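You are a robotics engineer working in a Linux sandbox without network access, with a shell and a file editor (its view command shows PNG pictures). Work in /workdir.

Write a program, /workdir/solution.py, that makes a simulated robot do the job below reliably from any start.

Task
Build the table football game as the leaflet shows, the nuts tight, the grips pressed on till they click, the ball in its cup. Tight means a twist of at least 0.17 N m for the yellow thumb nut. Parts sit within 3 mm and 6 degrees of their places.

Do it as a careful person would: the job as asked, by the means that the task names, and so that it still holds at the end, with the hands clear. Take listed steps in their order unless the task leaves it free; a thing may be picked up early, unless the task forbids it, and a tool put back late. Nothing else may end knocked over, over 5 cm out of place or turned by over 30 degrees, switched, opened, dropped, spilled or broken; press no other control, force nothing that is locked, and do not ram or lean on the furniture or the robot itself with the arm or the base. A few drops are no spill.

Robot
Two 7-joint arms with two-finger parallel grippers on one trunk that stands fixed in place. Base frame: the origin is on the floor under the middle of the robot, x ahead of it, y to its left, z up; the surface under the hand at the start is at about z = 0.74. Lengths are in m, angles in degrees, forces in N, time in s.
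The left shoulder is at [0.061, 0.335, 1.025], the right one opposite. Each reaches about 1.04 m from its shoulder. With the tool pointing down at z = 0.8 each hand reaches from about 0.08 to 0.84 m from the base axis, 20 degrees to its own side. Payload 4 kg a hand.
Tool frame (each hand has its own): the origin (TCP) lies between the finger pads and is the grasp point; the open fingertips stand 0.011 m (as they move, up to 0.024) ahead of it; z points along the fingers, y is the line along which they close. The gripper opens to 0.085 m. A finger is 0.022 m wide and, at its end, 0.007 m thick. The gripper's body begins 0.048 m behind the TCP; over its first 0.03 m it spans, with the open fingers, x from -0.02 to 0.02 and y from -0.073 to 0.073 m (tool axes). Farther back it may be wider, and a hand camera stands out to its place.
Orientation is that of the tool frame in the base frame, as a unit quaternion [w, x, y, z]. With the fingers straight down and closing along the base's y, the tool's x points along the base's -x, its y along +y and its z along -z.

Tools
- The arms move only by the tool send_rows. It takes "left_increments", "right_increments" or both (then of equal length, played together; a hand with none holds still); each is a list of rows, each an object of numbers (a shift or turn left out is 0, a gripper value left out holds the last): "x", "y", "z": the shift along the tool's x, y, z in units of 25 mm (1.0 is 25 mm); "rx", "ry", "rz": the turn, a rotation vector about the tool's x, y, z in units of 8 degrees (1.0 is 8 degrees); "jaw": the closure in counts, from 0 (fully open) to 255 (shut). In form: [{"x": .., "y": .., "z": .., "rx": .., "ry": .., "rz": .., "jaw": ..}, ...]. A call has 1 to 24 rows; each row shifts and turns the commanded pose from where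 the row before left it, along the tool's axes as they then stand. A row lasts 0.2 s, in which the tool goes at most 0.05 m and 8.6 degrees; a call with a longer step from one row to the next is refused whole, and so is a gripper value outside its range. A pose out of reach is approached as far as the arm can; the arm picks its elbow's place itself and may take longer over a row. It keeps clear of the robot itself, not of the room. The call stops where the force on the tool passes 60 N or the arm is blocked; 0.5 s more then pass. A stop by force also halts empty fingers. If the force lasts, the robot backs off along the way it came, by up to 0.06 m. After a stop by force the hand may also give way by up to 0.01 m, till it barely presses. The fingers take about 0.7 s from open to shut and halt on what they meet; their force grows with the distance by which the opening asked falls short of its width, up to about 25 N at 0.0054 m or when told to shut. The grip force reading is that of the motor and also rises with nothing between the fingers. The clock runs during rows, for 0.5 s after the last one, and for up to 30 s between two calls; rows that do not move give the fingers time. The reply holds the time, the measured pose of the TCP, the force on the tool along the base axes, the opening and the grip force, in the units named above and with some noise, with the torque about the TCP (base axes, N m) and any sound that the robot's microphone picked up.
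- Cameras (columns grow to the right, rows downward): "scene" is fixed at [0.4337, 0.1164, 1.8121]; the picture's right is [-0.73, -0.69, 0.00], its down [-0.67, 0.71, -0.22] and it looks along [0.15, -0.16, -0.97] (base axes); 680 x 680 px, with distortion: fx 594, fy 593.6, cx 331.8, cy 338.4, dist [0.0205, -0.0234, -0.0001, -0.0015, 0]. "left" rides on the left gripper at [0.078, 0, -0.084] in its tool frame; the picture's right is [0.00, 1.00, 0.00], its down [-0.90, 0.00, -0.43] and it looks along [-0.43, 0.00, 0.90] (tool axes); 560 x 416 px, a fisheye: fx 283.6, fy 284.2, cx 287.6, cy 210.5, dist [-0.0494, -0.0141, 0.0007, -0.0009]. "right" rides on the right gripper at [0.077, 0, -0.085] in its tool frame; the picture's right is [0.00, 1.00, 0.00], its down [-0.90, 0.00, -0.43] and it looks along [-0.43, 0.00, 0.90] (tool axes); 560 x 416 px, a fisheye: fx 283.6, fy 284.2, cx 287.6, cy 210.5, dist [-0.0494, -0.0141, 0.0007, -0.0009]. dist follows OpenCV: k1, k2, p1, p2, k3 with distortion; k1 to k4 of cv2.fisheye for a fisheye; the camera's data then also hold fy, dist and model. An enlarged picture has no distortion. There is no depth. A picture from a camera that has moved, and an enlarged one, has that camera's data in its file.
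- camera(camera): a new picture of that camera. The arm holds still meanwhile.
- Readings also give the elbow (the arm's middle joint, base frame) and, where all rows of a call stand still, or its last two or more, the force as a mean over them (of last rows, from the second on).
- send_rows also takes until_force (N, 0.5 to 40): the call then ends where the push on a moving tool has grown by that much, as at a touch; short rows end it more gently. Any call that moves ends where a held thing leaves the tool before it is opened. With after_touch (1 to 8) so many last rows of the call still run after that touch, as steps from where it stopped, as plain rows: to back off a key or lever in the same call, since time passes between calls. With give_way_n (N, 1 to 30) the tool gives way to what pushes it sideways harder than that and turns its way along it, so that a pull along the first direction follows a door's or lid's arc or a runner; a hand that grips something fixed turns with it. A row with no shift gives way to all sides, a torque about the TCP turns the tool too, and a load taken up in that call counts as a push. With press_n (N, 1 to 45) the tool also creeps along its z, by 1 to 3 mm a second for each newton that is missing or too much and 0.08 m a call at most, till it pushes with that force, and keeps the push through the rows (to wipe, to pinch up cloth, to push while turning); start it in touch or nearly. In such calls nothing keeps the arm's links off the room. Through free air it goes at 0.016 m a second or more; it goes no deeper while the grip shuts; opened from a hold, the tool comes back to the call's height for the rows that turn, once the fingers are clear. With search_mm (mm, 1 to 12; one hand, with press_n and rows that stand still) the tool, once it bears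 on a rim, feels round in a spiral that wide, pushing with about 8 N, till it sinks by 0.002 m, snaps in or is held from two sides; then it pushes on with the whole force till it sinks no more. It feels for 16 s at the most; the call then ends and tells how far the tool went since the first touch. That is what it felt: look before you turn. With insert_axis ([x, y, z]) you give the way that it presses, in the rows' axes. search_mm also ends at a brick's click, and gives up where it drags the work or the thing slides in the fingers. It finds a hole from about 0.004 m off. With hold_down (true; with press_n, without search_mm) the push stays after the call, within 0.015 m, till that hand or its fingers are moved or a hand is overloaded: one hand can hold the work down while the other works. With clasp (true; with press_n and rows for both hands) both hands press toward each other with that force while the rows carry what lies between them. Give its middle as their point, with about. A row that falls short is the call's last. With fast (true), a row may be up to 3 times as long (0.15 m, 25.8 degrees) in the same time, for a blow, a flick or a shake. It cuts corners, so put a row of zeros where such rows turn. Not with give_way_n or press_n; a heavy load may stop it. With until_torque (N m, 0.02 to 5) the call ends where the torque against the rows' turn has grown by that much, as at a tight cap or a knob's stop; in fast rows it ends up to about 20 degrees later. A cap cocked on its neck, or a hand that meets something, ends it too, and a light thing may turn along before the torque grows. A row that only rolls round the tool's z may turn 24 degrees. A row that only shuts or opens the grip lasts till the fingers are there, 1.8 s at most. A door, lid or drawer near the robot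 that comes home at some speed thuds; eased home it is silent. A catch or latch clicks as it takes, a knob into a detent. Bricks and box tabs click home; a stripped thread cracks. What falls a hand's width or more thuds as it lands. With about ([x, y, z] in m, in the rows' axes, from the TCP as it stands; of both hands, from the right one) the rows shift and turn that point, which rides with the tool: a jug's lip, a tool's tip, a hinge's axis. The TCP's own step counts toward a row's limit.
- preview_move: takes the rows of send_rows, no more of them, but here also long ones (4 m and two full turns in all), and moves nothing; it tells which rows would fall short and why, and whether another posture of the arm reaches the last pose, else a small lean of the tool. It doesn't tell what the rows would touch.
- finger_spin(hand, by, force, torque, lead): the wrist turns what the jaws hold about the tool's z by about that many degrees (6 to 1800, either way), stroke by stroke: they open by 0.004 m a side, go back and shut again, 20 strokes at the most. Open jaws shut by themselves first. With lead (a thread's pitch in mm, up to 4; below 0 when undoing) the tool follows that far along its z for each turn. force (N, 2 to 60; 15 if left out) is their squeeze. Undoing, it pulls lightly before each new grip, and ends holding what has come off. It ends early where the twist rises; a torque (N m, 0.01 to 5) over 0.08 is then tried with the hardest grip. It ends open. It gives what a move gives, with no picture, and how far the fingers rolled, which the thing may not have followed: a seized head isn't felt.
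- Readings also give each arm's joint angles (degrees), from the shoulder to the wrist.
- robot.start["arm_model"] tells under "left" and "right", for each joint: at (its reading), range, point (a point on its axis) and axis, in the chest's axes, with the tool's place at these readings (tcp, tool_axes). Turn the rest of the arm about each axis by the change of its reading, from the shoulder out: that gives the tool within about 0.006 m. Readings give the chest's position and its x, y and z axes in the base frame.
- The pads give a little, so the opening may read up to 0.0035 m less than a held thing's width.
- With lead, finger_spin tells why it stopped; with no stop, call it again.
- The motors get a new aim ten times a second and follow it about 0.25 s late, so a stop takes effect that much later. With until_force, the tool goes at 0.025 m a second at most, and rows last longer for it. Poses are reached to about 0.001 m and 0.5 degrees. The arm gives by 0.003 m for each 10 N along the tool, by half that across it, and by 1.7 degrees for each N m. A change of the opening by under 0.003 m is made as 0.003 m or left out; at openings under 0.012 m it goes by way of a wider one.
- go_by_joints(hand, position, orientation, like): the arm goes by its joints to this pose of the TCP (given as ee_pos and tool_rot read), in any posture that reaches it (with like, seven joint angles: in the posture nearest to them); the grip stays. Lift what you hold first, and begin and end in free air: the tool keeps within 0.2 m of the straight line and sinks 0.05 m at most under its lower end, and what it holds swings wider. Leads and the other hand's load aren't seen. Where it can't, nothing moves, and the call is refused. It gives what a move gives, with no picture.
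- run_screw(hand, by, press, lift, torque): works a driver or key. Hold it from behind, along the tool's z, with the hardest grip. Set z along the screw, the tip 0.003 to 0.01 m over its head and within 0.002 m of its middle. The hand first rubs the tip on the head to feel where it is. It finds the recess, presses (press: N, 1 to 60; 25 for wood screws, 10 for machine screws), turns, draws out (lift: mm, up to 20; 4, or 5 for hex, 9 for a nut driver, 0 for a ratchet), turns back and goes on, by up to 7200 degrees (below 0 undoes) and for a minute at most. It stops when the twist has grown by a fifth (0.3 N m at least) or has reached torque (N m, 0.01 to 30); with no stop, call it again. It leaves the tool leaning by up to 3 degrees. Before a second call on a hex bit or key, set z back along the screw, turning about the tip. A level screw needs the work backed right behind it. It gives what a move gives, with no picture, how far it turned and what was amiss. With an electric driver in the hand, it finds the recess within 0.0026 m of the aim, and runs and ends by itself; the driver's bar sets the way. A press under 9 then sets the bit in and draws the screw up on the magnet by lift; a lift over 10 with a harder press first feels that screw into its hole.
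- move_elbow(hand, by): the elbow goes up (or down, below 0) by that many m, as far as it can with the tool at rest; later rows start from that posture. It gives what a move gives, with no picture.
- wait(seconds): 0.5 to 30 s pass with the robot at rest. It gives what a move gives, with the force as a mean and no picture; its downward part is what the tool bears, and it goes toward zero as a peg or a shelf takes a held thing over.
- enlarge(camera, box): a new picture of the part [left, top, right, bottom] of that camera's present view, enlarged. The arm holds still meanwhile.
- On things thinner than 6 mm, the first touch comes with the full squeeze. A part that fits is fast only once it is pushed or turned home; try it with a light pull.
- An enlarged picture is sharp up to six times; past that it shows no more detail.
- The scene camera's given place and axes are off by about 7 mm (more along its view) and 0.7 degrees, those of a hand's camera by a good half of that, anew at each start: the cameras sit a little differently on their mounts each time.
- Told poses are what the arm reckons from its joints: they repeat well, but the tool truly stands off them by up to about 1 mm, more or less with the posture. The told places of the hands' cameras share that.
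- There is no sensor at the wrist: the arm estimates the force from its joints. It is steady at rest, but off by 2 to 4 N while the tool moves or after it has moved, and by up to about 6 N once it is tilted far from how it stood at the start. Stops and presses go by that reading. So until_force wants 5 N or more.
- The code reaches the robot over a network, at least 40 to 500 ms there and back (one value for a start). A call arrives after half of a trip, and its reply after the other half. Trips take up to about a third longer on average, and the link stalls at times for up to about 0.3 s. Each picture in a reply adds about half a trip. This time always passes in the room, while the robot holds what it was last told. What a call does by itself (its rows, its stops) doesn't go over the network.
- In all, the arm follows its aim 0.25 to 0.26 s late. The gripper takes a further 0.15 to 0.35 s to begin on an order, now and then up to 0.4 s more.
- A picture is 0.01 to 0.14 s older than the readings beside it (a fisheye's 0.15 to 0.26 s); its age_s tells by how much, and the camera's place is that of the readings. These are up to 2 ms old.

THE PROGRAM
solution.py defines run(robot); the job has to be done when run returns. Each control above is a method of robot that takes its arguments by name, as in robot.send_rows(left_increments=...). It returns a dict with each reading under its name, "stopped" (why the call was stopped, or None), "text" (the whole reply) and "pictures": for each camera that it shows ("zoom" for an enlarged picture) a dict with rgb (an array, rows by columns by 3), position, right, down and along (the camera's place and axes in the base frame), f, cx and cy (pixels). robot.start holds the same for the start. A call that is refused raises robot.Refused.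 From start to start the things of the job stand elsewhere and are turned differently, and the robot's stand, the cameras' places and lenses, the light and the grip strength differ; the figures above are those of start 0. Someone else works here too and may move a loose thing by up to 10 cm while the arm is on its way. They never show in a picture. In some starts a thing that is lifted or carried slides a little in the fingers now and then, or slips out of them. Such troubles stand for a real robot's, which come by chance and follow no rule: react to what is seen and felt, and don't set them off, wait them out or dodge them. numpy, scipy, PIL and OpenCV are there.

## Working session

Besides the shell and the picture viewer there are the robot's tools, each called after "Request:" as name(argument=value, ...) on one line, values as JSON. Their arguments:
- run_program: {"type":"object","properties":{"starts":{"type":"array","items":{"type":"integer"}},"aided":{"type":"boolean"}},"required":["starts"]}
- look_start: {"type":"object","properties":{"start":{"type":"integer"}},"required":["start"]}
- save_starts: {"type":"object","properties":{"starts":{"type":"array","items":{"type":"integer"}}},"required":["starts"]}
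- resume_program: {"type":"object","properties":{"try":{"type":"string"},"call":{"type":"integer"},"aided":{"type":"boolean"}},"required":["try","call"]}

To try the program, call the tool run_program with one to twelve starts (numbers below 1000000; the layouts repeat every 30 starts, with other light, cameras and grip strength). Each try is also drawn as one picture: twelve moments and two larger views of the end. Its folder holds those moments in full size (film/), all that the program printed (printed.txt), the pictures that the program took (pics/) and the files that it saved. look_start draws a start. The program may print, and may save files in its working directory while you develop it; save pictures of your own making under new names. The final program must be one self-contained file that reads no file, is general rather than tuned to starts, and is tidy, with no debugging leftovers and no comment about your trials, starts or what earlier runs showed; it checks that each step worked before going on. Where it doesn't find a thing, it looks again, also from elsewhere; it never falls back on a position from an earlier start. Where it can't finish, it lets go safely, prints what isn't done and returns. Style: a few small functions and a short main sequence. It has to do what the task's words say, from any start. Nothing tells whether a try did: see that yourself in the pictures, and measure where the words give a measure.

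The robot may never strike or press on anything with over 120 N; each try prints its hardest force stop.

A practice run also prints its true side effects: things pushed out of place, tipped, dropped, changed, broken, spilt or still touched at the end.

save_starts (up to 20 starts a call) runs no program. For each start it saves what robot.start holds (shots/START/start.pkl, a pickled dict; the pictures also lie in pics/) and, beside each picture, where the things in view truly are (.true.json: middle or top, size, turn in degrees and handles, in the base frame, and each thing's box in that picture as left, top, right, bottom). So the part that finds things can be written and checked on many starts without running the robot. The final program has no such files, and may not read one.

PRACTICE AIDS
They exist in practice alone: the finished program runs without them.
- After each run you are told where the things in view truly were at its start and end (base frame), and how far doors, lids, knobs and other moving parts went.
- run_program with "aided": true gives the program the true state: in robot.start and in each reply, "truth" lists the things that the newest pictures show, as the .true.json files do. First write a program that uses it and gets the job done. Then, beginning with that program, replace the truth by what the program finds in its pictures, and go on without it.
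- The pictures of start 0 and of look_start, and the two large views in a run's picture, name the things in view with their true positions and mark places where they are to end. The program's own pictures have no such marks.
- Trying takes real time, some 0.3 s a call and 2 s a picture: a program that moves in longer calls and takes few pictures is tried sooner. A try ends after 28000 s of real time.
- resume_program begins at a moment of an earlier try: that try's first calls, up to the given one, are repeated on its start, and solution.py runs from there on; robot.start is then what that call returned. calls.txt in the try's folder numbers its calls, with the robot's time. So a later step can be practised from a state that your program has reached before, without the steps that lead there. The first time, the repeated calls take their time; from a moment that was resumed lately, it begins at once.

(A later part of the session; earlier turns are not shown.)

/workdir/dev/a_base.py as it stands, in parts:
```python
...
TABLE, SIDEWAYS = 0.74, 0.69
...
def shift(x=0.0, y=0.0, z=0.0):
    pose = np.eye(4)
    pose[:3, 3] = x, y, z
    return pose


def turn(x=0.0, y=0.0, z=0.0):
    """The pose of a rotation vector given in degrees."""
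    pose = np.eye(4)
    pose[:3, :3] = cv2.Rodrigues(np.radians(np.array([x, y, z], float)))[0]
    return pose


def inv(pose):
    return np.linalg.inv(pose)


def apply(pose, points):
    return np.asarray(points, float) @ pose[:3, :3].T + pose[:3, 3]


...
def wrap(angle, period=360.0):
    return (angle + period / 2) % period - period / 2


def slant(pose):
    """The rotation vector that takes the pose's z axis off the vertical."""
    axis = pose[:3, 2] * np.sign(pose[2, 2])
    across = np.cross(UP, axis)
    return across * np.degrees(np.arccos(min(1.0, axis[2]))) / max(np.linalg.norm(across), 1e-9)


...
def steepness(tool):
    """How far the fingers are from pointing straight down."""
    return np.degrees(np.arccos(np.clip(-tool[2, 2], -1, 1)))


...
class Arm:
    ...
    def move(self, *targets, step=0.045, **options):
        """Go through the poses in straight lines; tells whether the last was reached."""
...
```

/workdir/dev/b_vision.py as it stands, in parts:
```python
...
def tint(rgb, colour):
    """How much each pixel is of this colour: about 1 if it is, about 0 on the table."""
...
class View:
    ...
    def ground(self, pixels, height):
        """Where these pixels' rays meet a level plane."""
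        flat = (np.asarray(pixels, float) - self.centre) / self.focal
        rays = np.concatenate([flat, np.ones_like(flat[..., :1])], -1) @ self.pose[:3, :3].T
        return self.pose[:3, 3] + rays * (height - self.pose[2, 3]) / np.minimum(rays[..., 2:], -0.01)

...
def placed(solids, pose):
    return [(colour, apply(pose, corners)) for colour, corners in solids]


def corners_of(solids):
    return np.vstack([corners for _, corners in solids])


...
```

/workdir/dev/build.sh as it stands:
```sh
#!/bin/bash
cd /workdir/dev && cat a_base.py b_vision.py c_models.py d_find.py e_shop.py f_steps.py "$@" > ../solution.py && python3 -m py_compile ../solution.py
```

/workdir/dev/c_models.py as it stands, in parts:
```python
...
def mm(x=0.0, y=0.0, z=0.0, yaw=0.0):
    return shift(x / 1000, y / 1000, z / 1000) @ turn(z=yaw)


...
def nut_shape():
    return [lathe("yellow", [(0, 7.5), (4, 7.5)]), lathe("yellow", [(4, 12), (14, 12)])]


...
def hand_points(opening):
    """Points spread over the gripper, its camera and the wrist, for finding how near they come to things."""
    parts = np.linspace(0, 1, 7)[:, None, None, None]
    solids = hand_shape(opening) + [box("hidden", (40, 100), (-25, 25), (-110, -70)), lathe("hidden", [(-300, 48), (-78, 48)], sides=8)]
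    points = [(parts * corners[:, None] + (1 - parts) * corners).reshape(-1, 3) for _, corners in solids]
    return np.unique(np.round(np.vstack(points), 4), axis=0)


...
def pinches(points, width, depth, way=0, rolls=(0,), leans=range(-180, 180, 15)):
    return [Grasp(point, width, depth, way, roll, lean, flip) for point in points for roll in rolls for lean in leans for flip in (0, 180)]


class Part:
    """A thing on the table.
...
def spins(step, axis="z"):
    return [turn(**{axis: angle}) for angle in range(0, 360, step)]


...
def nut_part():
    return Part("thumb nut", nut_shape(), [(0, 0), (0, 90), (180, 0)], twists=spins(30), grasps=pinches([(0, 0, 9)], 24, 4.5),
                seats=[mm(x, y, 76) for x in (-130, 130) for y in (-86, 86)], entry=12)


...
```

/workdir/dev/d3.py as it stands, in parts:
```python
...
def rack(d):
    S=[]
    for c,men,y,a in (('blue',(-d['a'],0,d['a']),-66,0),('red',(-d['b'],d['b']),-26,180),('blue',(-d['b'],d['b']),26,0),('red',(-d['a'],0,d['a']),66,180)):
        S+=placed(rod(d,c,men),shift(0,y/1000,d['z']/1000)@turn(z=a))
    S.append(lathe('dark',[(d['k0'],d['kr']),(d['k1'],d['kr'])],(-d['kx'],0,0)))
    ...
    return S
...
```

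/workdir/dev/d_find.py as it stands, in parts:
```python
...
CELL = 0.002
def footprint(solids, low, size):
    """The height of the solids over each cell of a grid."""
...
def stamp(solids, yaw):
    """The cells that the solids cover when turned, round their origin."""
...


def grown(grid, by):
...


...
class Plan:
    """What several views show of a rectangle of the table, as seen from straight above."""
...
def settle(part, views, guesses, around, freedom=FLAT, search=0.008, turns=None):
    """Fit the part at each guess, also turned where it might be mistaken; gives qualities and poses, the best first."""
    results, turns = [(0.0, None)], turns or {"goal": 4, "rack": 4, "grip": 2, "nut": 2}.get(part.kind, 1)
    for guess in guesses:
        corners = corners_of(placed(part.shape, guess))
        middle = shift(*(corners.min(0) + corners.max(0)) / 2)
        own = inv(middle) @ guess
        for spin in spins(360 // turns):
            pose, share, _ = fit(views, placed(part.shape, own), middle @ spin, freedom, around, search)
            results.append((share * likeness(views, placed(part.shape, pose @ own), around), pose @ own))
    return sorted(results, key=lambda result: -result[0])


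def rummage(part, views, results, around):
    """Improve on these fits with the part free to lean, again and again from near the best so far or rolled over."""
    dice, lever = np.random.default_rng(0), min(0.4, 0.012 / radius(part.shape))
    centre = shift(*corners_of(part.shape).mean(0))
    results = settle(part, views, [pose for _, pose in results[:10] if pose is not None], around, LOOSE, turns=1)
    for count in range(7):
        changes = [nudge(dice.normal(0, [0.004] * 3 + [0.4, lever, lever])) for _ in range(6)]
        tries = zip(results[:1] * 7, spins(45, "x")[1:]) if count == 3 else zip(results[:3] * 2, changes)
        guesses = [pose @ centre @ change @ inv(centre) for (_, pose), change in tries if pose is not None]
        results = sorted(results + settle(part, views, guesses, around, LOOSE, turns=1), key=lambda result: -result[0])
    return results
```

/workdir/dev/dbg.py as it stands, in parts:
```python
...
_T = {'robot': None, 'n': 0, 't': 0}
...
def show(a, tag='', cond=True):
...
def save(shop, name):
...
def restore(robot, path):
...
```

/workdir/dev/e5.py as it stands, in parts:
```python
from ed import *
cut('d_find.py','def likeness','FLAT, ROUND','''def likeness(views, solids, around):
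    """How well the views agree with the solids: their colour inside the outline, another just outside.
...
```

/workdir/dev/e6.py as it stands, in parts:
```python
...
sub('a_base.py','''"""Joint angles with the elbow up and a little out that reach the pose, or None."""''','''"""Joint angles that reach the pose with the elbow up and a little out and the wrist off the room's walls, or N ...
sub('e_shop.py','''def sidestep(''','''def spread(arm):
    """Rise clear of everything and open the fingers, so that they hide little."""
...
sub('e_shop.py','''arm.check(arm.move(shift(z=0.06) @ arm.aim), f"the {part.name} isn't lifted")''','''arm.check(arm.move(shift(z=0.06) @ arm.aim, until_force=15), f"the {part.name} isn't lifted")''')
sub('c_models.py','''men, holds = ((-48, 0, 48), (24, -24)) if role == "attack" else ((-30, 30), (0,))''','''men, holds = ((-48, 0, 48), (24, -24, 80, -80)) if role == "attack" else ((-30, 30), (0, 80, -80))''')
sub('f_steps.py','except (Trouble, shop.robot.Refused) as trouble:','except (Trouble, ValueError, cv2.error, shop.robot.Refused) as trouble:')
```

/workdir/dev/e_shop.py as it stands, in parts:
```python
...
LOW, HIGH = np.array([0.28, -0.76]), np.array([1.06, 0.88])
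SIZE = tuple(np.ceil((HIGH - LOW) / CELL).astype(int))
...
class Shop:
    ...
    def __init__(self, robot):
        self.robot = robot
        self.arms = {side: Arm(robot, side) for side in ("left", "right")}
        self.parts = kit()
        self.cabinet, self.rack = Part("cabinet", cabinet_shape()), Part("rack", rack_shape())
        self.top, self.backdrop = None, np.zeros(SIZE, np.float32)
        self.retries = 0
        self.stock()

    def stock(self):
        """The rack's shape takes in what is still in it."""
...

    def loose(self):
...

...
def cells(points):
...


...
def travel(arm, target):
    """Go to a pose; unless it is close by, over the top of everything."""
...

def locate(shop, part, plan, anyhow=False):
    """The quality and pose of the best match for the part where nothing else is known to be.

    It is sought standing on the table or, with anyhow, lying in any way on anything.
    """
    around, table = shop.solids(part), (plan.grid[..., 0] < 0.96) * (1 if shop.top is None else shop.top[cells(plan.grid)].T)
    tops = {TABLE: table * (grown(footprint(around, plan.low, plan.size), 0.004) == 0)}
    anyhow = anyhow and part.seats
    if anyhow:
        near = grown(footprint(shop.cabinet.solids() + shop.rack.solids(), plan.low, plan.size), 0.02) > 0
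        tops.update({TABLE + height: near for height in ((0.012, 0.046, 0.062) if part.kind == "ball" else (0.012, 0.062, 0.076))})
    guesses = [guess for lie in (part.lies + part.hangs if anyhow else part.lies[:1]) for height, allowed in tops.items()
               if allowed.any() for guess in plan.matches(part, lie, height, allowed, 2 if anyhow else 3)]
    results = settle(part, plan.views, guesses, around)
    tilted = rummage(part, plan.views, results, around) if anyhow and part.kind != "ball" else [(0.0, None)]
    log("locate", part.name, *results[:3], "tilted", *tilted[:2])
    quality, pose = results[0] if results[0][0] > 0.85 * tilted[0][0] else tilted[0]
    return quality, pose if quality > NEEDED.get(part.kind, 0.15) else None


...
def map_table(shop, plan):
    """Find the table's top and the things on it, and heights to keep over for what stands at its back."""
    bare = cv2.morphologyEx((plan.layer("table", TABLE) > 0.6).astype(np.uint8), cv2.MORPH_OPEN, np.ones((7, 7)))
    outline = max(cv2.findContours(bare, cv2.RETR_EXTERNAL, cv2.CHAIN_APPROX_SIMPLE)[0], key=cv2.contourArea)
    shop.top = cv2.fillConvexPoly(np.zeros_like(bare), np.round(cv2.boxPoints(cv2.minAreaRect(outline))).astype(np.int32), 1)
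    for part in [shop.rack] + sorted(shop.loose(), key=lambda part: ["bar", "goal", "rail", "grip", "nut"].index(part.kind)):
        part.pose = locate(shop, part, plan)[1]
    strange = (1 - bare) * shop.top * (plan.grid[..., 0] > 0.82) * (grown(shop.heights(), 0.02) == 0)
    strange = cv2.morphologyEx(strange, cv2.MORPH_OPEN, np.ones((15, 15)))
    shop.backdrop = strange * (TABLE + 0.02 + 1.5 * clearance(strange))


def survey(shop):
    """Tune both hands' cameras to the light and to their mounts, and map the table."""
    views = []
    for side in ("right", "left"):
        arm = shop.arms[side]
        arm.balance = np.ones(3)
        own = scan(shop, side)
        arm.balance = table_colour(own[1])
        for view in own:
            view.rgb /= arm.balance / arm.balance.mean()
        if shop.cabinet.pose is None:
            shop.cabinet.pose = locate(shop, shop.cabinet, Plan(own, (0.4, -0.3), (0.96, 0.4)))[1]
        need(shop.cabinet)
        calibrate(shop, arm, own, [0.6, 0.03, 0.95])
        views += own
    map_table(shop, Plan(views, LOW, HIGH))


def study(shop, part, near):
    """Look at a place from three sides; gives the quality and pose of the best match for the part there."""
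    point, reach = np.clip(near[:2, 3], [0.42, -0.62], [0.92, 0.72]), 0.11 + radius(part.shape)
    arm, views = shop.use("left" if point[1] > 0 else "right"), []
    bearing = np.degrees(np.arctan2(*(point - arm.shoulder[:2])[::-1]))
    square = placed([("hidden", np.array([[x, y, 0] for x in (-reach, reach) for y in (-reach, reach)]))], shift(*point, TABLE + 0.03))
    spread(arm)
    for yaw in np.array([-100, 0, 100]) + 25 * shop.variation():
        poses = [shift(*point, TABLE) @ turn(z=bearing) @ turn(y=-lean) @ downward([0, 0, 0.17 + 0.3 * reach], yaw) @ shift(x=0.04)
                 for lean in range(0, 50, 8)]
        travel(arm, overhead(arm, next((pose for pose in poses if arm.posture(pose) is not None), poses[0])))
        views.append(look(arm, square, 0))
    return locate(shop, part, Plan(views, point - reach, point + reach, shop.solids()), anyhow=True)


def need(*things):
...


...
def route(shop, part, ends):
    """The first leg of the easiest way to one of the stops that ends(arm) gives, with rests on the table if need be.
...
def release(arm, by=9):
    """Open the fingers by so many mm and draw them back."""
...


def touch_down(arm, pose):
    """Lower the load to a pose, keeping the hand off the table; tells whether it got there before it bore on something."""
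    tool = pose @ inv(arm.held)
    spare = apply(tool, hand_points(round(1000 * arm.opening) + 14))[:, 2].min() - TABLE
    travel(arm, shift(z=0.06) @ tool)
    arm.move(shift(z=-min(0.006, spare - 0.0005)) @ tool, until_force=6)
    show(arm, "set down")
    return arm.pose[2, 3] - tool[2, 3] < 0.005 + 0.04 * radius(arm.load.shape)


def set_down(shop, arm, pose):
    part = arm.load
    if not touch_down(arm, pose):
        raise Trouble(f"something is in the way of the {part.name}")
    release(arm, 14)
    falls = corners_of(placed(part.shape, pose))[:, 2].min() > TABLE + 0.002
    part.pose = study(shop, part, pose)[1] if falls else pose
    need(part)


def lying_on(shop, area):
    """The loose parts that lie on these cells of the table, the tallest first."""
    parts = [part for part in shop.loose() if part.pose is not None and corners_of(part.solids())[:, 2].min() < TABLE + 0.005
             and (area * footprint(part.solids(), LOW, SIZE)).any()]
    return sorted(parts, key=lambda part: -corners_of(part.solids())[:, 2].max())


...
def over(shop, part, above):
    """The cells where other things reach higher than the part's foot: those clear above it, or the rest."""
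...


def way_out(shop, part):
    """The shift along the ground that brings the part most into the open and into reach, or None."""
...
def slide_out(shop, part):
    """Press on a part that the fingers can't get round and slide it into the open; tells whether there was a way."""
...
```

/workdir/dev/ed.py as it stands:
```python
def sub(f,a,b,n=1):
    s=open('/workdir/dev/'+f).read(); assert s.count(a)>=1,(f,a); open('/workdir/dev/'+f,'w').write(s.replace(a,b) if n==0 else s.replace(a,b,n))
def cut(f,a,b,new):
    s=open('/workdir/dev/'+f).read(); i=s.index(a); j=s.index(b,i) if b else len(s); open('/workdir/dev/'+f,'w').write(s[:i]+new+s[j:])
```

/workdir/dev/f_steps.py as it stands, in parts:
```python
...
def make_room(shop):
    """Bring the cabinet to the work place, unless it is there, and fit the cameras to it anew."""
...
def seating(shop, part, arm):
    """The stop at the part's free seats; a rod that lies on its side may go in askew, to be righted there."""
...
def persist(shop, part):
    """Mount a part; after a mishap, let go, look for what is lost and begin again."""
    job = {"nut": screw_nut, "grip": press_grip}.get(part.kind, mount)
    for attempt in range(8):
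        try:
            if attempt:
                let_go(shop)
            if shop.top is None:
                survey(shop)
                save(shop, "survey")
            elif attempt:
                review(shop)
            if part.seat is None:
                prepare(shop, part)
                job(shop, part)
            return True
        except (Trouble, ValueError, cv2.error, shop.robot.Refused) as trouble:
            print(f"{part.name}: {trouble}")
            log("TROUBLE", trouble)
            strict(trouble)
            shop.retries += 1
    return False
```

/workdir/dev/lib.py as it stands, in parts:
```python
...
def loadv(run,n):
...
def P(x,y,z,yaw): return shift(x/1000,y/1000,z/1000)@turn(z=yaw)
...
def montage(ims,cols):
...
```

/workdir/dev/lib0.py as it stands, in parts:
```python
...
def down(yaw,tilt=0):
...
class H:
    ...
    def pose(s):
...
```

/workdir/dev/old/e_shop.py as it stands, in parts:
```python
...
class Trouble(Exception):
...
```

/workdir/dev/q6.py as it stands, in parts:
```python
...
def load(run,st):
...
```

View /workdir/runs/035_start154/film.png

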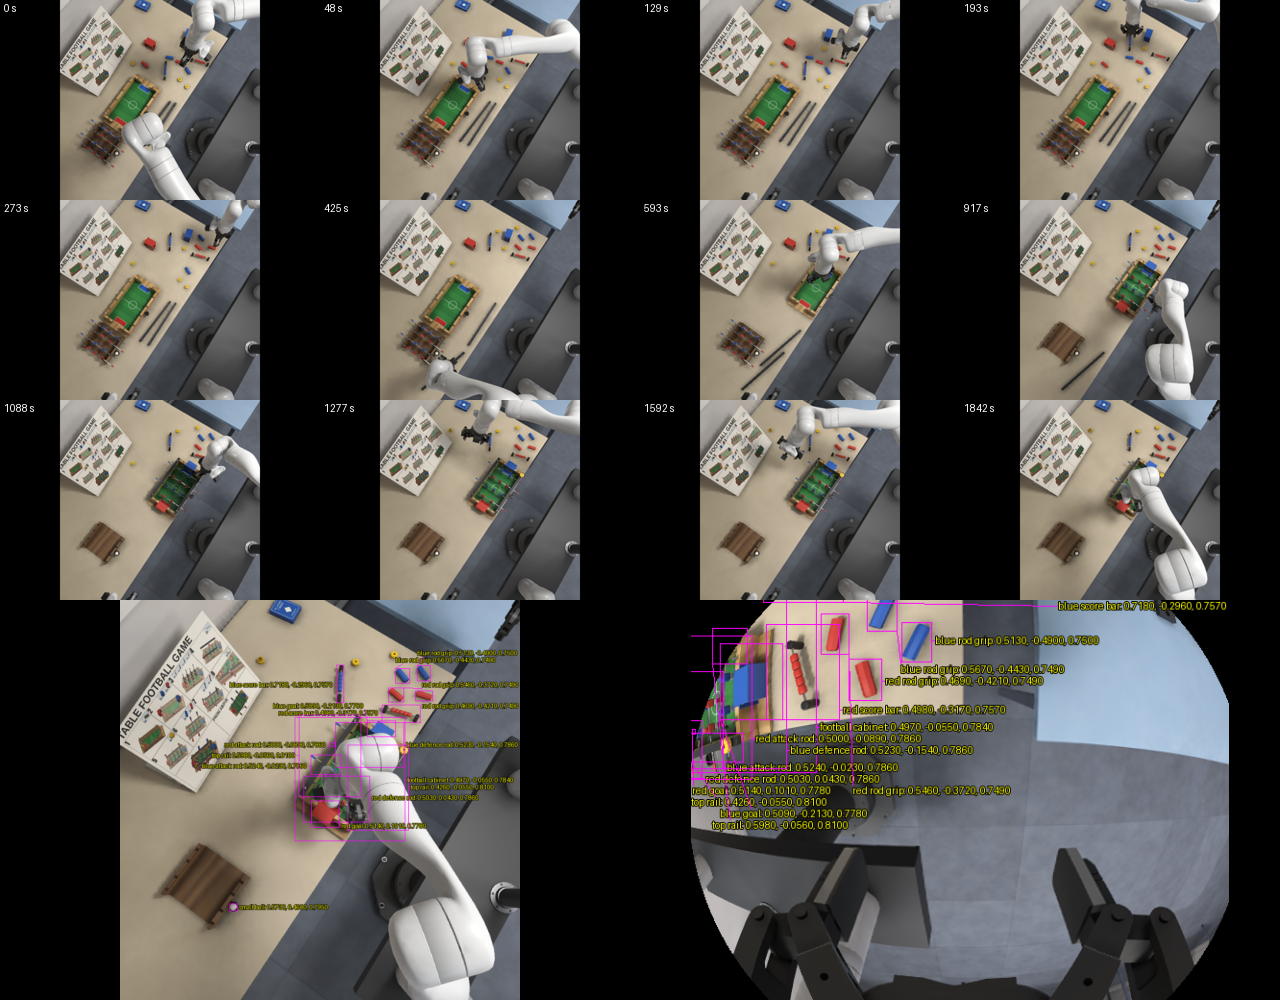

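```bash
cd /workdir/runs; ls 035_start154/film 035_start154/v | head -150 | tr '\n' ' '; awk -F'[# ]' '$2<=60' 035_start155/log.txt | cut -c1-200
```

```text
035_start154/film: 00_0s.png 01_48s.png 02_129s.png 03_193s.png 04_273s.png 05_425s.png 06_593s.png 07_917s.png 08_1088s.png 09_1277s.png 10_1592s.png 11_1842s.png  035_start154/v: 10.pkl 102.pkl 107.pkl 114.pkl 121.pkl 128.pkl 130.pkl 137.pkl 14.pkl 145.pkl 147.pkl 152.pkl 16.pkl 161.pkl 163.pkl 170.pkl 180.pkl 182.pkl 187.pkl 195.pkl 197.pkl 199.pkl 20.pkl 201.pkl 206.pkl 208.pkl 210.pkl 212.pkl 215.pkl 22.pkl 225.pkl 227.pkl 229.pkl 236.pkl 238.pkl 24.pkl 240.pkl 244.pkl 247.pkl 251.pkl 253.pkl 255.pkl 260.pkl 266.pkl 269.pkl 271.pkl 272.pkl 285.pkl 286.pkl 29.pkl 290.pkl 294.pkl 299.pkl 301.pkl 303.pkl 304.pkl 31.pkl 311.pkl 312.pkl 316.pkl 322.pkl 327.pkl 33.pkl 330.pkl 332.pkl 333.pkl 339.pkl 340.pkl 342.pkl 345.pkl 35.pkl 352.pkl 355.pkl 357.pkl 358.pkl 365.pkl 366.pkl 368.pkl 37.pkl 371.pkl 378.pkl 381.pkl 383.pkl 384.pkl 391.pkl 392.pkl 394.pkl 397.pkl 404.pkl 407.pkl 409.pkl 41.pkl 410.pkl 417.pkl 418.pkl 420.pkl 423.pkl 425.pkl 43.pkl 432.pkl 435.pkl 437.pkl 438.pkl 440.pkl 446.pkl 447.pkl 449.pkl 45.pkl 453.pkl 455.pkl 462.pkl 465.pkl 467.pkl 468.pkl 475.pkl 476.pkl 478.pkl 484.pkl 486.pkl 493.pkl 495.pkl 497.pkl 498.pkl 51.pkl 512.pkl 517.pkl 525.pkl 527.pkl 529.pkl 531.pkl 536.pkl 538.pkl 540.pkl 542.pkl 544.pkl #12 t30 locate cabinet (0.5793,[724.7 65.5 740.0 y-89.0]) (0.004962,[721.5 315.1 740.0 y90.7]) (0.0001551,[722.7 -183.6 740.0 y88.1]) tilted (0,None)
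#22 t56 calibrate right 0.9046 [725.8 66.2 740.0 y-89.2] [-1.4 0.7 2.3 y0.2 s0.4]
#45 t103 calibrate left 0.8999 [725.1 65.1 740.0 y-89.3] [-4.0 0.2 -3.1 y-0.1 s0.2]
#45 t103 locate rack (0,None) tilted (0,None)
#45 t103 locate red score bar (0.4115,[552.1 -468.0 740.0 y16.1]) (0.05923,[586.5 -247.6 740.0 y-3.9]) (0.03797,[626.8 -200.4 740.0 y-77.3]) tilted (0,None)
#45 t103 locate blue score bar (0.5441,[586.4 -247.7 740.0 y-3.9]) (0.01525,[464.8 -313.9 740.0 y-28.1]) (0.005716,[820.3 -639.7 740.0 y1.2]) tilted (0,None)
#45 t103 locate red goal (0.7096,[652.2 -176.4 740.0 y122.8]) (0.2872,[657.4 -173.0 740.0 y-57.4]) (0.1115,[665.4 -179.4 740.0 y32.7]) tilted (0,None)
#45 t103 locate blue goal (0.8099,[841.2 -166.7 740.0 y92.1]) (0.2839,[847.6 -166.3 740.0 y-88.2]) (0.131,[851.3 -175.8 740.0 y-177.7]) tilted (0,None)
#45 t103 locate top rail (0.4726,[481.9 33.7 746.0 y89.5]) (0.3365,[564.3 64.1 746.0 y89.7]) (0.04888,[564.9 229.8 746.0 y89.8]) tilted (0,None)
#45 t103 locate top rail (0.3365,[564.3 64.1 746.0 y89.7]) (0.08072,[564.0 -92.3 746.0 y90.4]) (0.04888,[564.9 229.8 746.0 y89.8]) tilted (0,None)
#45 t103 locate red grip (0.7771,[672.7 -309.1 749.2 y20.7]) (0.7619,[672.1 -309.4 749.2 y-159.4]) (0.7539,[798.9 -231.6 749.2 y15.4]) tilted (0,None)
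#45 t103 locate red grip (0.7539,[798.9 -231.6 749.2 y15.4]) (0.7505,[797.9 -231.7 749.2 y-164.5]) (0.003007,[514.6 -479.8 749.2 y-159.5]) tilted (0,None)
#45 t103 locate blue grip (0.8363,[742.3 -295.9 749.2 y-158.3]) (0.8287,[743.3 -295.5 749.2 y21.6]) (0.7884,[465.8 -314.0 749.2 y-28.2]) tilted (0,None)
#45 t103 locate blue grip (0.7884,[465.8 -314.0 749.2 y-28.2]) (0.7838,[465.2 -313.7 749.2 y152.1]) (0.001816,[877.8 -166.4 749.2 y87.9]) tilted (0,None)
#45 t103 locate thumb nut (0.7257,[604.8 -310.9 740.0 y59.7]) (0.7257,[604.8 -310.9 740.0 y-120.3]) (0.691,[624.9 -397.9 740.0 y30.5]) tilted (0,None)
#45 t103 locate thumb nut (0.691,[624.9 -397.9 740.0 y30.5]) (0.691,[624.9 -397.9 740.0 y-149.5]) (0.6552,[560.6 -397.5 740.0 y15.3]) tilted (0,None)
#45 t103 locate thumb nut (0.6552,[560.6 -397.5 740.0 y15.3]) (0.6552,[560.6 -397.5 740.0 y-164.7]) (0.564,[486.7 -153.2 740.0 y15.0]) tilted (0,None)
#45 t103 locate thumb nut (0.564,[486.7 -153.2 740.0 y15.0]) (0.564,[486.7 -153.2 740.0 y-165.0]) (0,None) tilted (0,None)
#45 t103 STATE survey
#45 t103 route red goal right 0.1284 42 [632.0 -189.4 792.2 y32.8] [693.8 -401.0 792.2 y32.8] True
#51 t146 inspect red goal 0.3618 0.06448 [652.2 -176.9 740.0 y122.5] (0.0004472,0.281)
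#53 t149 inspect red goal 0.518 0.2698 [651.9 -176.5 740.0 y122.7] (0.000307,0.05162)
#56 t159 grasp red goal 0.0416 42
#58 t162 hold red goal 0.3693 0.8112 0.8253 [-1.72  0.08 -0.  ] [-0.97  0.37 -0.49] -2.265  [0. 0. 0.]
#60 t171 set down r [694.9 -400.1 792.0 y32.9 s0.1] off [0. 0. 0.] F [-1.1 -1.4  0. ] T [0.05, 0.06, 0.05] o 0.0416 35.7 J [-16  61 -23  58  22  65  27] stopped in row 3 (right hand): the force on the
```

```bash
cd /workdir/dev; ls ../runs/035_start157/v | sort -n | tr '\n' ' ' | sed 's/.*596//' | cut -c1-10; ls ../runs/035_start157/v | sort -n | awk -F. '$1>596 && $1<630' | tr '\n' ' '; python3 - <<'EOF'
import cv2,glob
import numpy as np
a=[cv2.imread(sorted(glob.glob('/workdir/runs/035_start%d/film/*'%s))[-1]) for s in (154,157,155)]
print(a[0].shape)
cv2.imwrite('/workdir/dev/m0.png',np.hstack([cv2.resize(x,(500,500)) for x in a]))
EOF
python3 w.py 035_start154 4 330 536 538 540 542 035_start155/29 035_start155/31 035_start155/33 035_start155/35
```

```text
6.pkl 8.pk
601.pkl 603.pkl 605.pkl 607.pkl 612.pkl 614.pkl 616.pkl 618.pkl 620.pkl 624.pkl 626.pkl (400, 640, 3)
```

View /workdir/dev/m0.png

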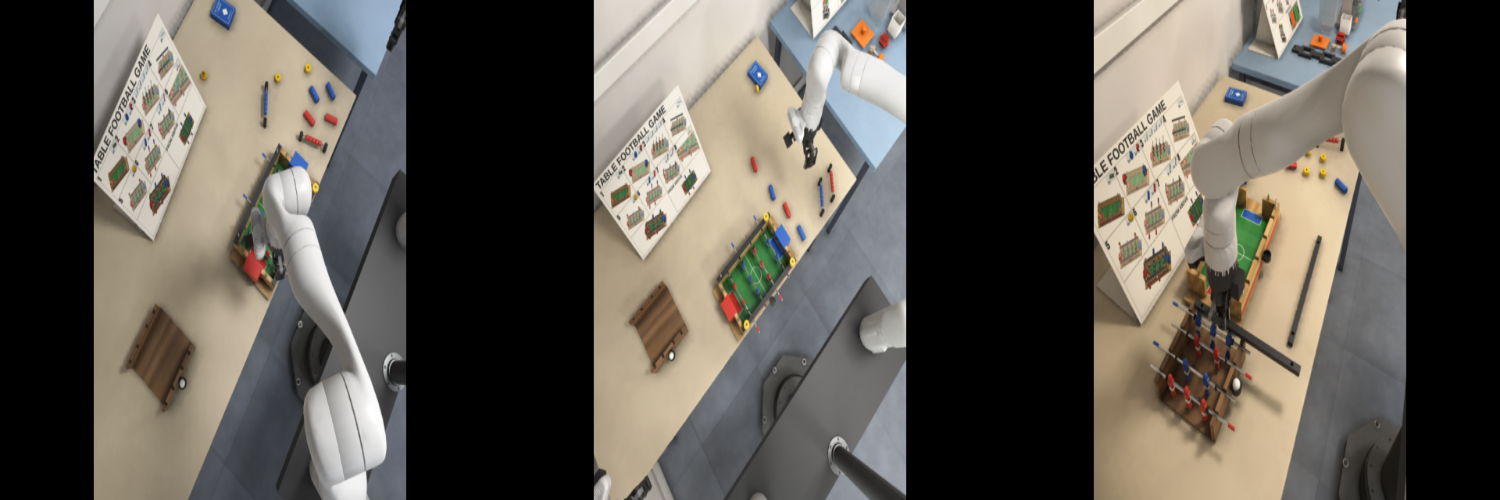

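View /workdir/dev/v.png

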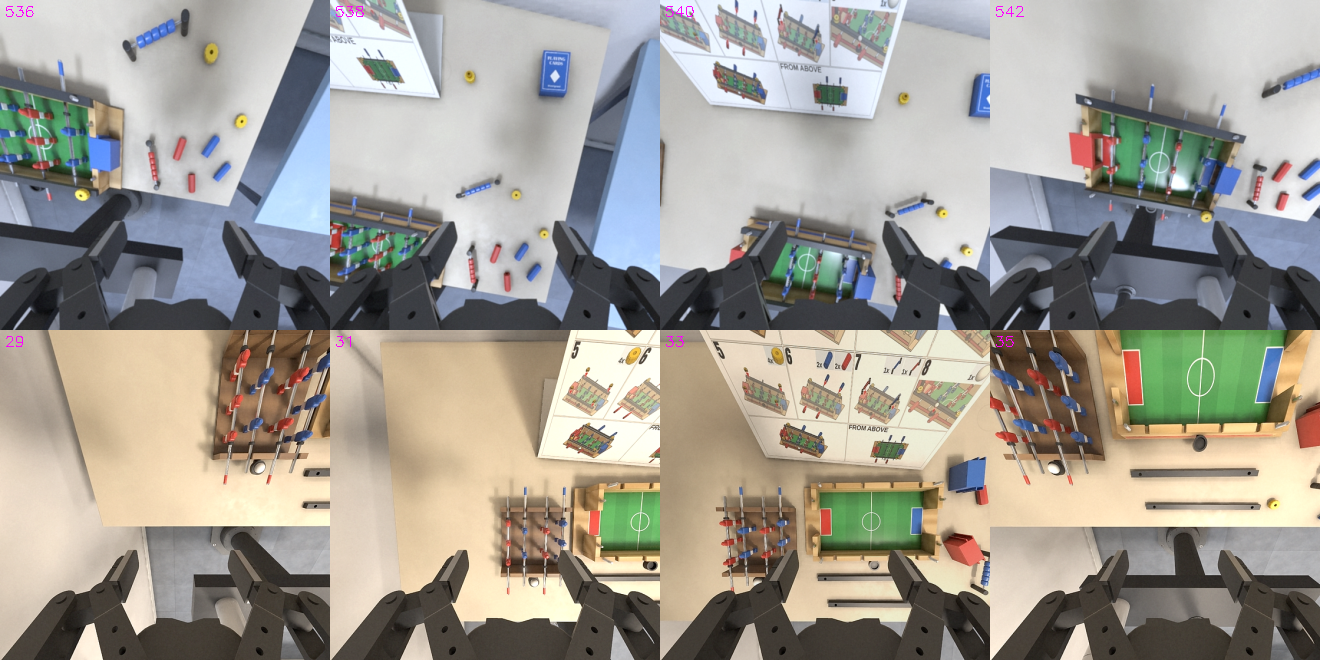

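```bash
cd /workdir/dev; cat > q13.py <<'EOF'
import sys
exec(open('/workdir/dev/bench.py').read().split("if __name__=='__main__':\n    ims")[0])
import pickle
def hv(run): return sorted(int(os.path.basename(f)[:-4]) for f in glob.glob(f'/workdir/runs/{run}/v/*.pkl'))
def survey_views(run):
    d=pickle.load(open(f'/workdir/runs/{run}/state_survey.pkl','rb'));H=[h for h in hv(run) if h<=d['n']][-16:];V=[]
    for h in H[:4]+H[8:12]:
        v=loadv(run,h);a=d['arms'][v.side];v.rgb/=a['balance']/a['balance'].mean();v.pose=v.pose@a['mount'];V.append(v)
    return V
if __name__=='__main__':
  ims=[]
  for run in ('035_start155','034_start5','035_start152'):
    shop=load(run,'survey');V=survey_views(run);plan=Plan(V,LOW,HIGH);part=shop.rack;pose=P(675,360,740,0)
    shape=part.shape;out={}
    for colour in ('brown','dark','red','blue'):
        solids=[s for s in shape if s[0]==colour]
        level = np.median([0.8 * c[:, 2].max() + 0.2 * c[:, 2].min() for _, c in solids])
        layer=plan.layer(colour,round(TABLE+level,3));inside=stamp(solids,0);ring=grown(inside,0.006)-inside
        sc=cv2.filter2D(layer,-1,inside/inside.sum()-ring/ring.sum());i,j=cells(pose[:3,3]);out[colour]=round(float(sc[i-3:i+4,j-3:j+4].max()),2)
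        if colour in('brown','red'): ims.append(cv2.cvtColor((layer[100:300,460:660]*255).astype('u1'),8))
    print(run,out,settle(part,V,[pose],shop.solids(part),turns=1)[0][0])
  montage([cv2.resize(i,(220,220)) for i in ims],6)
  for run,st,ns in (('035_start154','8',(538,540)),('035_start157','10',(612,614,616))):
    shop=load(run,st)
    for n in ns:
        v=loadv(run,n);t=(tint(v.rgb,'yellow')>.5).astype('u1');k,lab,s,c=cv2.connectedComponentsWithStats(t)
        for a,cc in zip(s[1:,4],c[1:]):
            g=v.ground(cc,TABLE+.01)
            if a>25 and g[0]>.8 and g[1]<-.1: print(run,n,a,g,shop.top[cells(g)],shop.backdrop[cells(g)])
EOF
python3 q13.py
```

```text
035_start155 {'brown': 0.3, 'dark': 0.12, 'red': 0.51, 'blue': 0.63} 0.49006377356484293
034_start5 {'brown': 0.31, 'dark': 0.15, 'red': 0.54, 'blue': 0.63} 0.4824674661279111
035_start152 {'brown': 0.3, 'dark': 0.12, 'red': 0.5, 'blue': 0.62} 0.4930995759672576
035_start154 538 290 [ 0.99 -0.22  0.75] 1 0.0
035_start154 540 269 [ 0.99 -0.22  0.75] 1 0.0
035_start157 614 216 [ 0.99 -0.49  0.75] 1 0.0
035_start157 616 153 [ 0.99 -0.48  0.75] 1 0.0
```

View /workdir/dev/v.png

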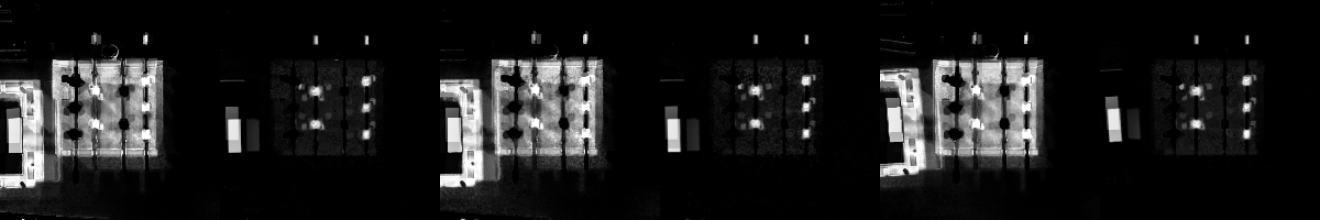

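```bash
cd /workdir/dev; cat > q14.py <<'EOF'
import sys
exec(open('/workdir/dev/q13.py').read().split("if __name__=='__main__':\n  ims")[0])
ims=[]
for s in range(150,162):
    run='035_start%d'%s;shop=load(run,'survey');V=survey_views(run);plan=Plan(V,LOW,HIGH)
    bare = cv2.morphologyEx((plan.layer("table", TABLE) > 0.6).astype(np.uint8), cv2.MORPH_OPEN, np.ones((7, 7)))
    im=np.dstack([bare*200,bare*200,bare*200]).astype('u1');im[shop.backdrop>0]=(0,0,255)
    cv2.drawContours(im,cv2.findContours(shop.top.astype('u1'),cv2.RETR_EXTERNAL,cv2.CHAIN_APPROX_SIMPLE)[0],-1,(0,255,0),3)
    ims.append(cv2.resize(im[::-1,::-1],(410,195),interpolation=cv2.INTER_AREA))
montage(ims,3)
EOF
python3 q14.py
```

```text
(no output)
```

View /workdir/dev/v.png

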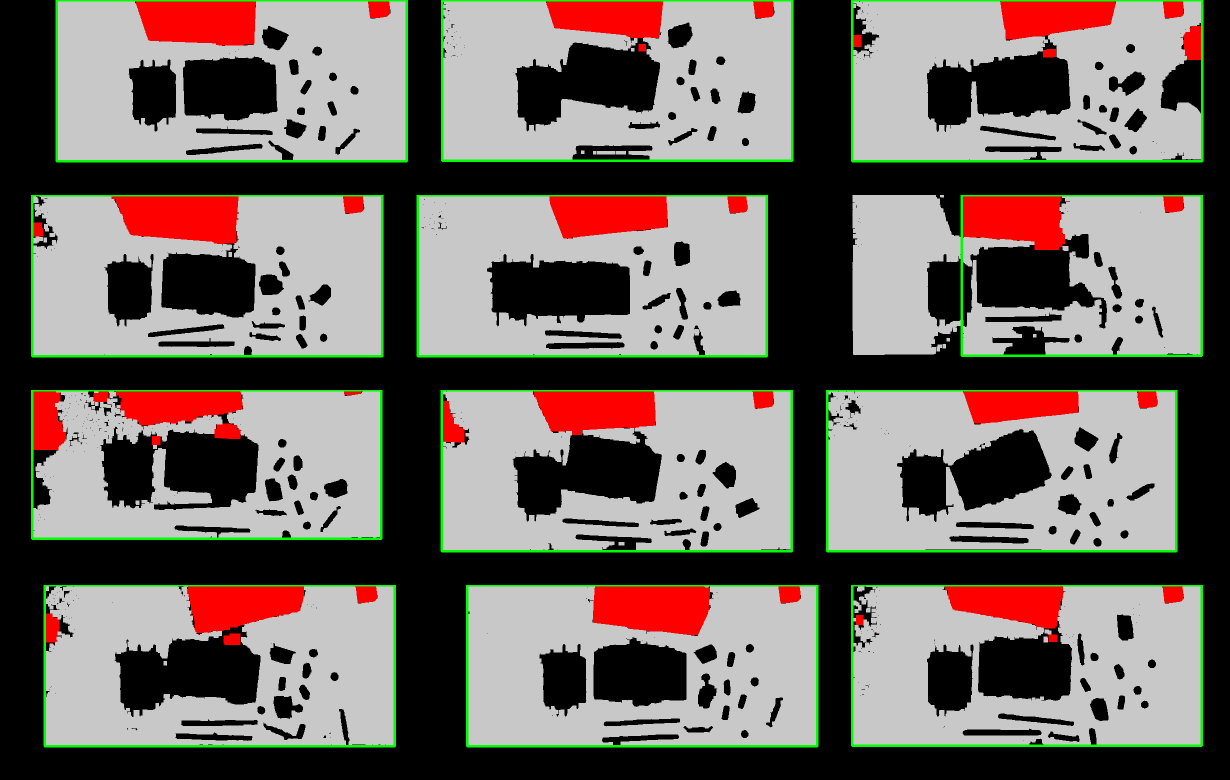

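```bash
cd /workdir/dev; cat > e7.py <<'EOF'
from ed import *
sub('e_shop.py','''    outline = max(cv2.findContours(bare, cv2.RETR_EXTERNAL, cv2.CHAIN_APPROX_SIMPLE)[0], key=cv2.contourArea)
''','''    patches = cv2.findContours(bare, cv2.RETR_EXTERNAL, cv2.CHAIN_APPROX_SIMPLE)[0]
    outline = np.vstack([patch for patch in patches if cv2.contourArea(patch) > 0.08 * max(map(cv2.contourArea, patches))])
''')
sub('e_shop.py','''    map_table(shop, Plan(views, LOW, HIGH))
''','''    map_table(shop, Plan(views, LOW, HIGH))
    need(shop.rack, *shop.loose())
''')
sub('e_shop.py','''    around, table = shop.solids(part), (plan.grid[..., 0] < 0.96) * (1 if shop.top is None else shop.top[cells(plan.grid)].T)
    tops = {TABLE: table * (grown(footprint(around, plan.low, plan.size), 0.004) == 0)}
    anyhow = anyhow and part.seats
''','''    around, anyhow = shop.solids(part), anyhow and part.seats
    table = (shop.top * (shop.backdrop < TABLE + 0.05))[cells(plan.grid)].T * (plan.grid[..., 0] < (1.04 if anyhow else 0.96))
    tops = {TABLE: table * (grown(footprint(around, plan.low, plan.size), 0.004) == 0)}
''')
sub('e_shop.py','''        self.top, self.backdrop = None, np.zeros(SIZE, np.float32)
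        self.retries = 0
''','''        self.top, self.backdrop, self.retries = None, None, 0
''')
sub('e_shop.py','''    views = []
    for side in ("right", "left"):
        arm = shop.arms[side]
''','''    shop.top, shop.backdrop, views = np.ones(SIZE, np.uint8), np.zeros(SIZE, np.float32), []
    for side in ("right", "left"):
        arm = shop.arms[side]
''')
sub('e_shop.py','np.clip(near[:2, 3], [0.42, -0.62], [0.92, 0.72])','np.clip(near[:2, 3], [0.42, -0.64], [0.95, 0.72])')
sub('f_steps.py','''            if shop.top is None:
                survey(shop)''','''            if shop.rack.pose is None and shop.rack.last is None:
                survey(shop)''')
sub('f_steps.py','''    need(shop.cabinet)
    make_room(shop)
    if part.berth is not None:
        need(shop.rack)
''','''    need(shop.cabinet, shop.rack)
    make_room(shop)
    if part.berth is not None:
        need(shop.rack)
''')
sub('d_find.py','''key=lambda result: -result[0])
    return results
''','''key=lambda result: -result[0])
    if part.kind == "rail":
        return settle(part, views, [on_face(pose) for _, pose in results[:2] if pose is not None], around)
    return results
''')
sub('d_find.py','''def rummage(''','''def on_face(pose):
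    """The pose rolled about its x axis till a face of a square bar is down."""
    return pose @ turn(x=-wrap(np.degrees(np.arctan2(pose[2, 1], pose[2, 2])), 90))


def rummage(''')
cut('e_shop.py','def touch_down','def lying_on','''def touch_down(arm, pose):
    """Lower the load to a pose, keeping the hand off the table; gives how far above that it came to bear on something."""
    tool = pose @ inv(arm.held)
    spare = apply(tool, hand_points(round(1000 * arm.opening) + 14))[:, 2].min() - TABLE
    travel(arm, shift(z=0.06) @ tool)
    arm.move(shift(z=-min(0.006, spare - 0.0005)) @ tool, until_force=6)
    show(arm, "set down")
    return arm.pose[2, 3] - tool[2, 3]


def set_down(shop, arm, pose):
    """Leave the load on the table, and look for it there if it had to fall a little."""
    part, short = arm.load, touch_down(arm, pose)
    if short > 0.012:
        raise Trouble(f"something is in the way of the {part.name}")
    release(arm, 14)
    falls = short > 0.004 or corners_of(placed(part.shape, pose))[:, 2].min() > TABLE + 0.002
    part.pose = study(shop, part, pose)[1] if falls else pose
    need(part)


''')
EOF
python3 e7.py; grep -n "touches\b" *.py | grep -v old | head; grep -h "set down" ../runs/035*/log.txt | awk '{print $8}' | sort -n | uniq -c | sort -k2 -n | awk '{printf "%s:%s ",$2,$1}'; cat > q15.py <<'EOF'
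import sys
exec(open('/workdir/dev/q13.py').read().split("if __name__=='__main__':\n  ims")[0])
def views(run,n,k):
    have=hv(run);return [loadv(run,h) for h in have[have.index(n)-k+1:have.index(n)+1]]
shop=load('035_start155','survey');V=survey_views('035_start155');shop.top[:]=1;shop.backdrop[:]=0;map_table(shop,Plan(V,LOW,HIGH));print(shop.rack.pose[:3,3],shop.top.any(0).sum()*CELL)
p=[q for q in shop.parts if q.kind=='rail'][1];pt=np.array([.55,0.])
q,pose=locate(shop,p,Plan(views('035_start155',126,3),pt-.26,pt+.26,shop.solids(p)),anyhow=True);print('rail',q,pose[:3,3],slant(pose))
def log(*a): print(*[np.round(x[:3,3]*1000).tolist()+[round(steepness(x))] if getattr(x,'shape',0)==(4,4) else x for x in a if not isinstance(x,tuple)])
for run,st,i,n in (('035_start154','8',9,542),('035_start157','10',11,618)):
    shop=load(run,st);p=shop.parts[i];p.pose=None
    q,p.pose=locate(shop,p,Plan(views(run,n,8),LOW,HIGH,shop.solids()),anyhow=True);print(run,q,p.pose[:3,3],p.pose[2,2])
    for _ in range(5):
        leg=route(shop,p,lambda arm: seating(shop,p,arm))
        if leg is None or leg[4]: print(leg is not None);break
        p.pose=leg[3]
EOF
timeout 550 python3 q15.py
```

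```text
e_shop.py:120:def touches(solids, others):
761.9:1 765.7:1 765.9:2 766.0:1 766.1:7 766.2:4 766.3:1 766.4:1 766.6:1 766.7:6 766.8:1 767.0:2 767.2:2 767.4:2 767.5:3 767.6:5 767.7:3 767.8:2 767.9:1 768.0:5 768.1:2 768.2:2 768.3:2 768.4:1 768.5:2 768.6:1 783.7:1 783.8:1 784.0:2 784.1:1 784.2:2 784.3:3 784.4:1 784.5:4 784.7:1 784.9:1 785.0:1 788.5:1 791.6:1 791.9:1 792.0:1 792.1:1 792.3:2 793.2:1 795.7:1 796.0:1 796.3:1 800.0:1 801.0:1 833.2:1 837.5:1 838.6:1 [0.68 0.36 0.74] 1.3980000000000001
rail 0.25330568266578024 [ 0.53 -0.02  0.75] [ 0.  0. -0.]
locate thumb nut tilted
035_start154 0.731370119229126 [ 0.99 -0.22  0.75] -0.9999999999999977
False
locate thumb nut tilted
035_start157 0.6943686607745545 [ 0.99 -0.5   0.75] 9.759744208622648e-08
False
```

```bash
cd /workdir/dev; python3 - <<'EOF'
from ed import *
cut('e_shop.py','def touches','def locate','')
sub('c_models.py','''    return Part("thumb nut", nut_shape(), [(0, 0), (0, 90), (180, 0)], twists=spins(30), grasps=pinches([(0, 0, 9)], 24, 4.5),
''','''    grasps = pinches([(0, 0, 9)], 24, 4.5) + pinches([(0, 0, 7)], 14, 3, rolls=(90,), leans=(0, 15))
    return Part("thumb nut", nut_shape(), [(0, 0), (0, 90), (180, 0)], twists=spins(30), grasps=grasps,
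''')
EOF
cat > fsim.py <<'EOF'
# offline fetch simulation incl. slides: fsim(shop,p)
def fsim(shop,p,ends=None,n=8):
    ends=ends or (lambda arm: seating(shop,p,arm));out=[]
    class X(Exception): pass
    def use(s): raise X
    shop.use=use
    for _ in range(n):
        covered=(over(shop, p, True) * footprint(p.solids(), LOW, SIZE)).any()
        leg=None if covered else route(shop,p,ends)
        if leg is None:
            way=way_out(shop,p)
            try: slide_out(shop,p);return out+['STUCK']
            except X: p.pose=shift(*way)@p.pose;out.append('slide%s'%(way[:2]*1000).round().tolist());continue
        arm,g,a,b,last=leg
        out.append('%s w%d %d/%d->%s'%(arm.side[0],g.width,round(steepness(a@g.tool)),round(steepness(b@g.tool)),(b[:3,3]*1000).round().tolist()))
        if last: return out+['OK']
        p.pose=b
        if corners_of(p.solids())[:,2].min()>TABLE+.002:
            out[-1]+='D';p.pose=shift(z=-.007)@b if p.kind!='rail' else shift(*b[:2,3],TABLE)@turn(z=np.degrees(np.arctan2(b[1,0],b[0,0])))@p.lies[0]
    return out+['LONG']
EOF
cat > q15.py <<'EOF'
import sys
exec(open('/workdir/dev/q13.py').read().split("if __name__=='__main__':\n  ims")[0]);exec(open('/workdir/dev/fsim.py').read())
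def views(run,n,k):
    have=hv(run);return [loadv(run,h) for h in have[have.index(n)-k+1:have.index(n)+1]]
for run,st,i,n in (('035_start154','8',9,542),('035_start157','10',11,618)):
    shop=load(run,st);p=shop.parts[i];p.pose=None;t=time.time()
    q,p.pose=locate(shop,p,Plan(views(run,n,8),LOW,HIGH,shop.solids()),anyhow=True);print(run,q,p.pose[:3,3],p.pose[:3,2])
    print(fsim(shop,p),time.time()-t,flush=True)
EOF
timeout 550 python3 q15.py
```

```text
035_start154 0.731370119229126 [ 0.99 -0.22  0.75] [-0. -0. -1.]
['slide[-96.0, 0.0]', 'r w24 30/60->[673.0, -348.0, 752.0]', 'r w14 0/0->[678.0, -351.0, 752.0]', 'r w24 30/60->[676.0, -348.0, 740.0]', 'r w24 0/0->[596.0, -186.0, 816.0]', 'OK'] 80.77622747421265
035_start157 0.6943686607745545 [ 0.99 -0.5   0.75] [0.26 0.97 0.  ]
['slide[-93.0, 25.0]', 'r w14 30/0->[722.0, -442.0, 752.0]', 'r w24 30/60->[716.0, -442.0, 740.0]', 'r w24 0/0->[599.0, 74.0, 816.0]', 'OK'] 54.53453850746155
```

```bash
cd /workdir/dev; cat > mk6.sh <<'EOF'
#!/bin/bash
# mk6.sh RUN STATE CALL PART x y [count]
cat > /workdir/dev/x6.py <<E
MAXT=6
def run(robot):
    shop=restore(robot,'$1/state_$2.pkl');_T['n']=$3
    p=shop.parts[$4];p.pose,p.last,p.berth=None,mm($5,$6,850),None;shop.stock()
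    for i,p in list(enumerate(shop.parts))[$4:$4+${7:-1}]:
        if not persist(shop,p): return
        save(shop,str(i))
    log('DONE')
E
/workdir/dev/build.sh dbg.py x6.py
EOF
chmod +x mk6.sh; ./mk6.sh 035_start154 8 518 9 800 -80
```

```text
(no output)
```

Request:
resume_program(try="035_start154", call=518)

```text
start 154: the program ran to its end; ended at 1755 s after 124 calls; force stops 0; side effects: none; picture: runs/036_start154/film.png
truly, at the start (base frame, m): football cabinet middle [0.658, 0.185, 0.784], turned -89.0 degrees; red defence rod middle [0.663, 0.434, 0.783], turned -90.0 degrees; blue attack rod middle [0.686, 0.394, 0.783], turned 90.0 degrees; red attack rod middle [0.663, 0.526, 0.783], turned -90.0 degrees; blue defence rod middle [0.686, 0.486, 0.783], turned 90.0 degrees; red goal middle [0.814, -0.206, 0.766], turned -88.0 degrees; red score bar middle [0.481, -0.282, 0.757], turned -74.0 degrees; top rail middle [0.458, 0.177, 0.746], turned 91.0 degrees; blue goal middle [0.644, -0.399, 0.766], turned 15.0 degrees; blue score bar middle [0.632, -0.11, 0.757], turned 30.0 degrees; top rail middle [0.502, 0.188, 0.746], turned -93.0 degrees; small ball middle [0.573, 0.46, 0.795], turned -90.0 degrees; red rod grip middle [0.764, -0.072, 0.749], turned -99.0 degrees; blue rod grip middle [0.661, -0.204, 0.749], turned 113.0 degrees; red rod grip middle [0.588, -0.214, 0.749], turned -76.0 degrees; blue rod grip middle [0.514, -0.195, 0.749], turned 65.0 degrees
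truly, at the end (base frame, m): football cabinet middle [0.497, -0.055, 0.784], turned -91.0 degrees; red defence rod middle [0.503, 0.043, 0.786], turned -91.0 degrees; blue attack rod middle [0.524, -0.023, 0.786], turned 89.0 degrees; red attack rod middle [0.5, -0.089, 0.786], turned -91.0 degrees; blue defence rod middle [0.523, -0.154, 0.786], turned 89.0 degrees; red goal middle [0.514, 0.101, 0.778], turned 89.0 degrees; red score bar middle [0.498, -0.317, 0.757], turned -74.0 degrees; top rail middle [0.426, -0.055, 0.81], turned -91.0 degrees; blue goal middle [0.509, -0.213, 0.778], turned -91.0 degrees; blue score bar middle [0.718, -0.296, 0.757], turned -150.0 degrees; top rail middle [0.598, -0.056, 0.81], turned -91.0 degrees; small ball middle [0.573, 0.46, 0.795], turned -90.0 degrees; red rod grip middle [0.546, -0.372, 0.749], turned -100.0 degrees; blue rod grip middle [0.566, -0.443, 0.749], turned 69.0 degrees; red rod grip middle [0.469, -0.421, 0.749], turned -76.0 degrees; blue rod grip middle [0.513, -0.49, 0.75], turned 65.0 degrees
thumb nut: the thumb nut isn't found
```

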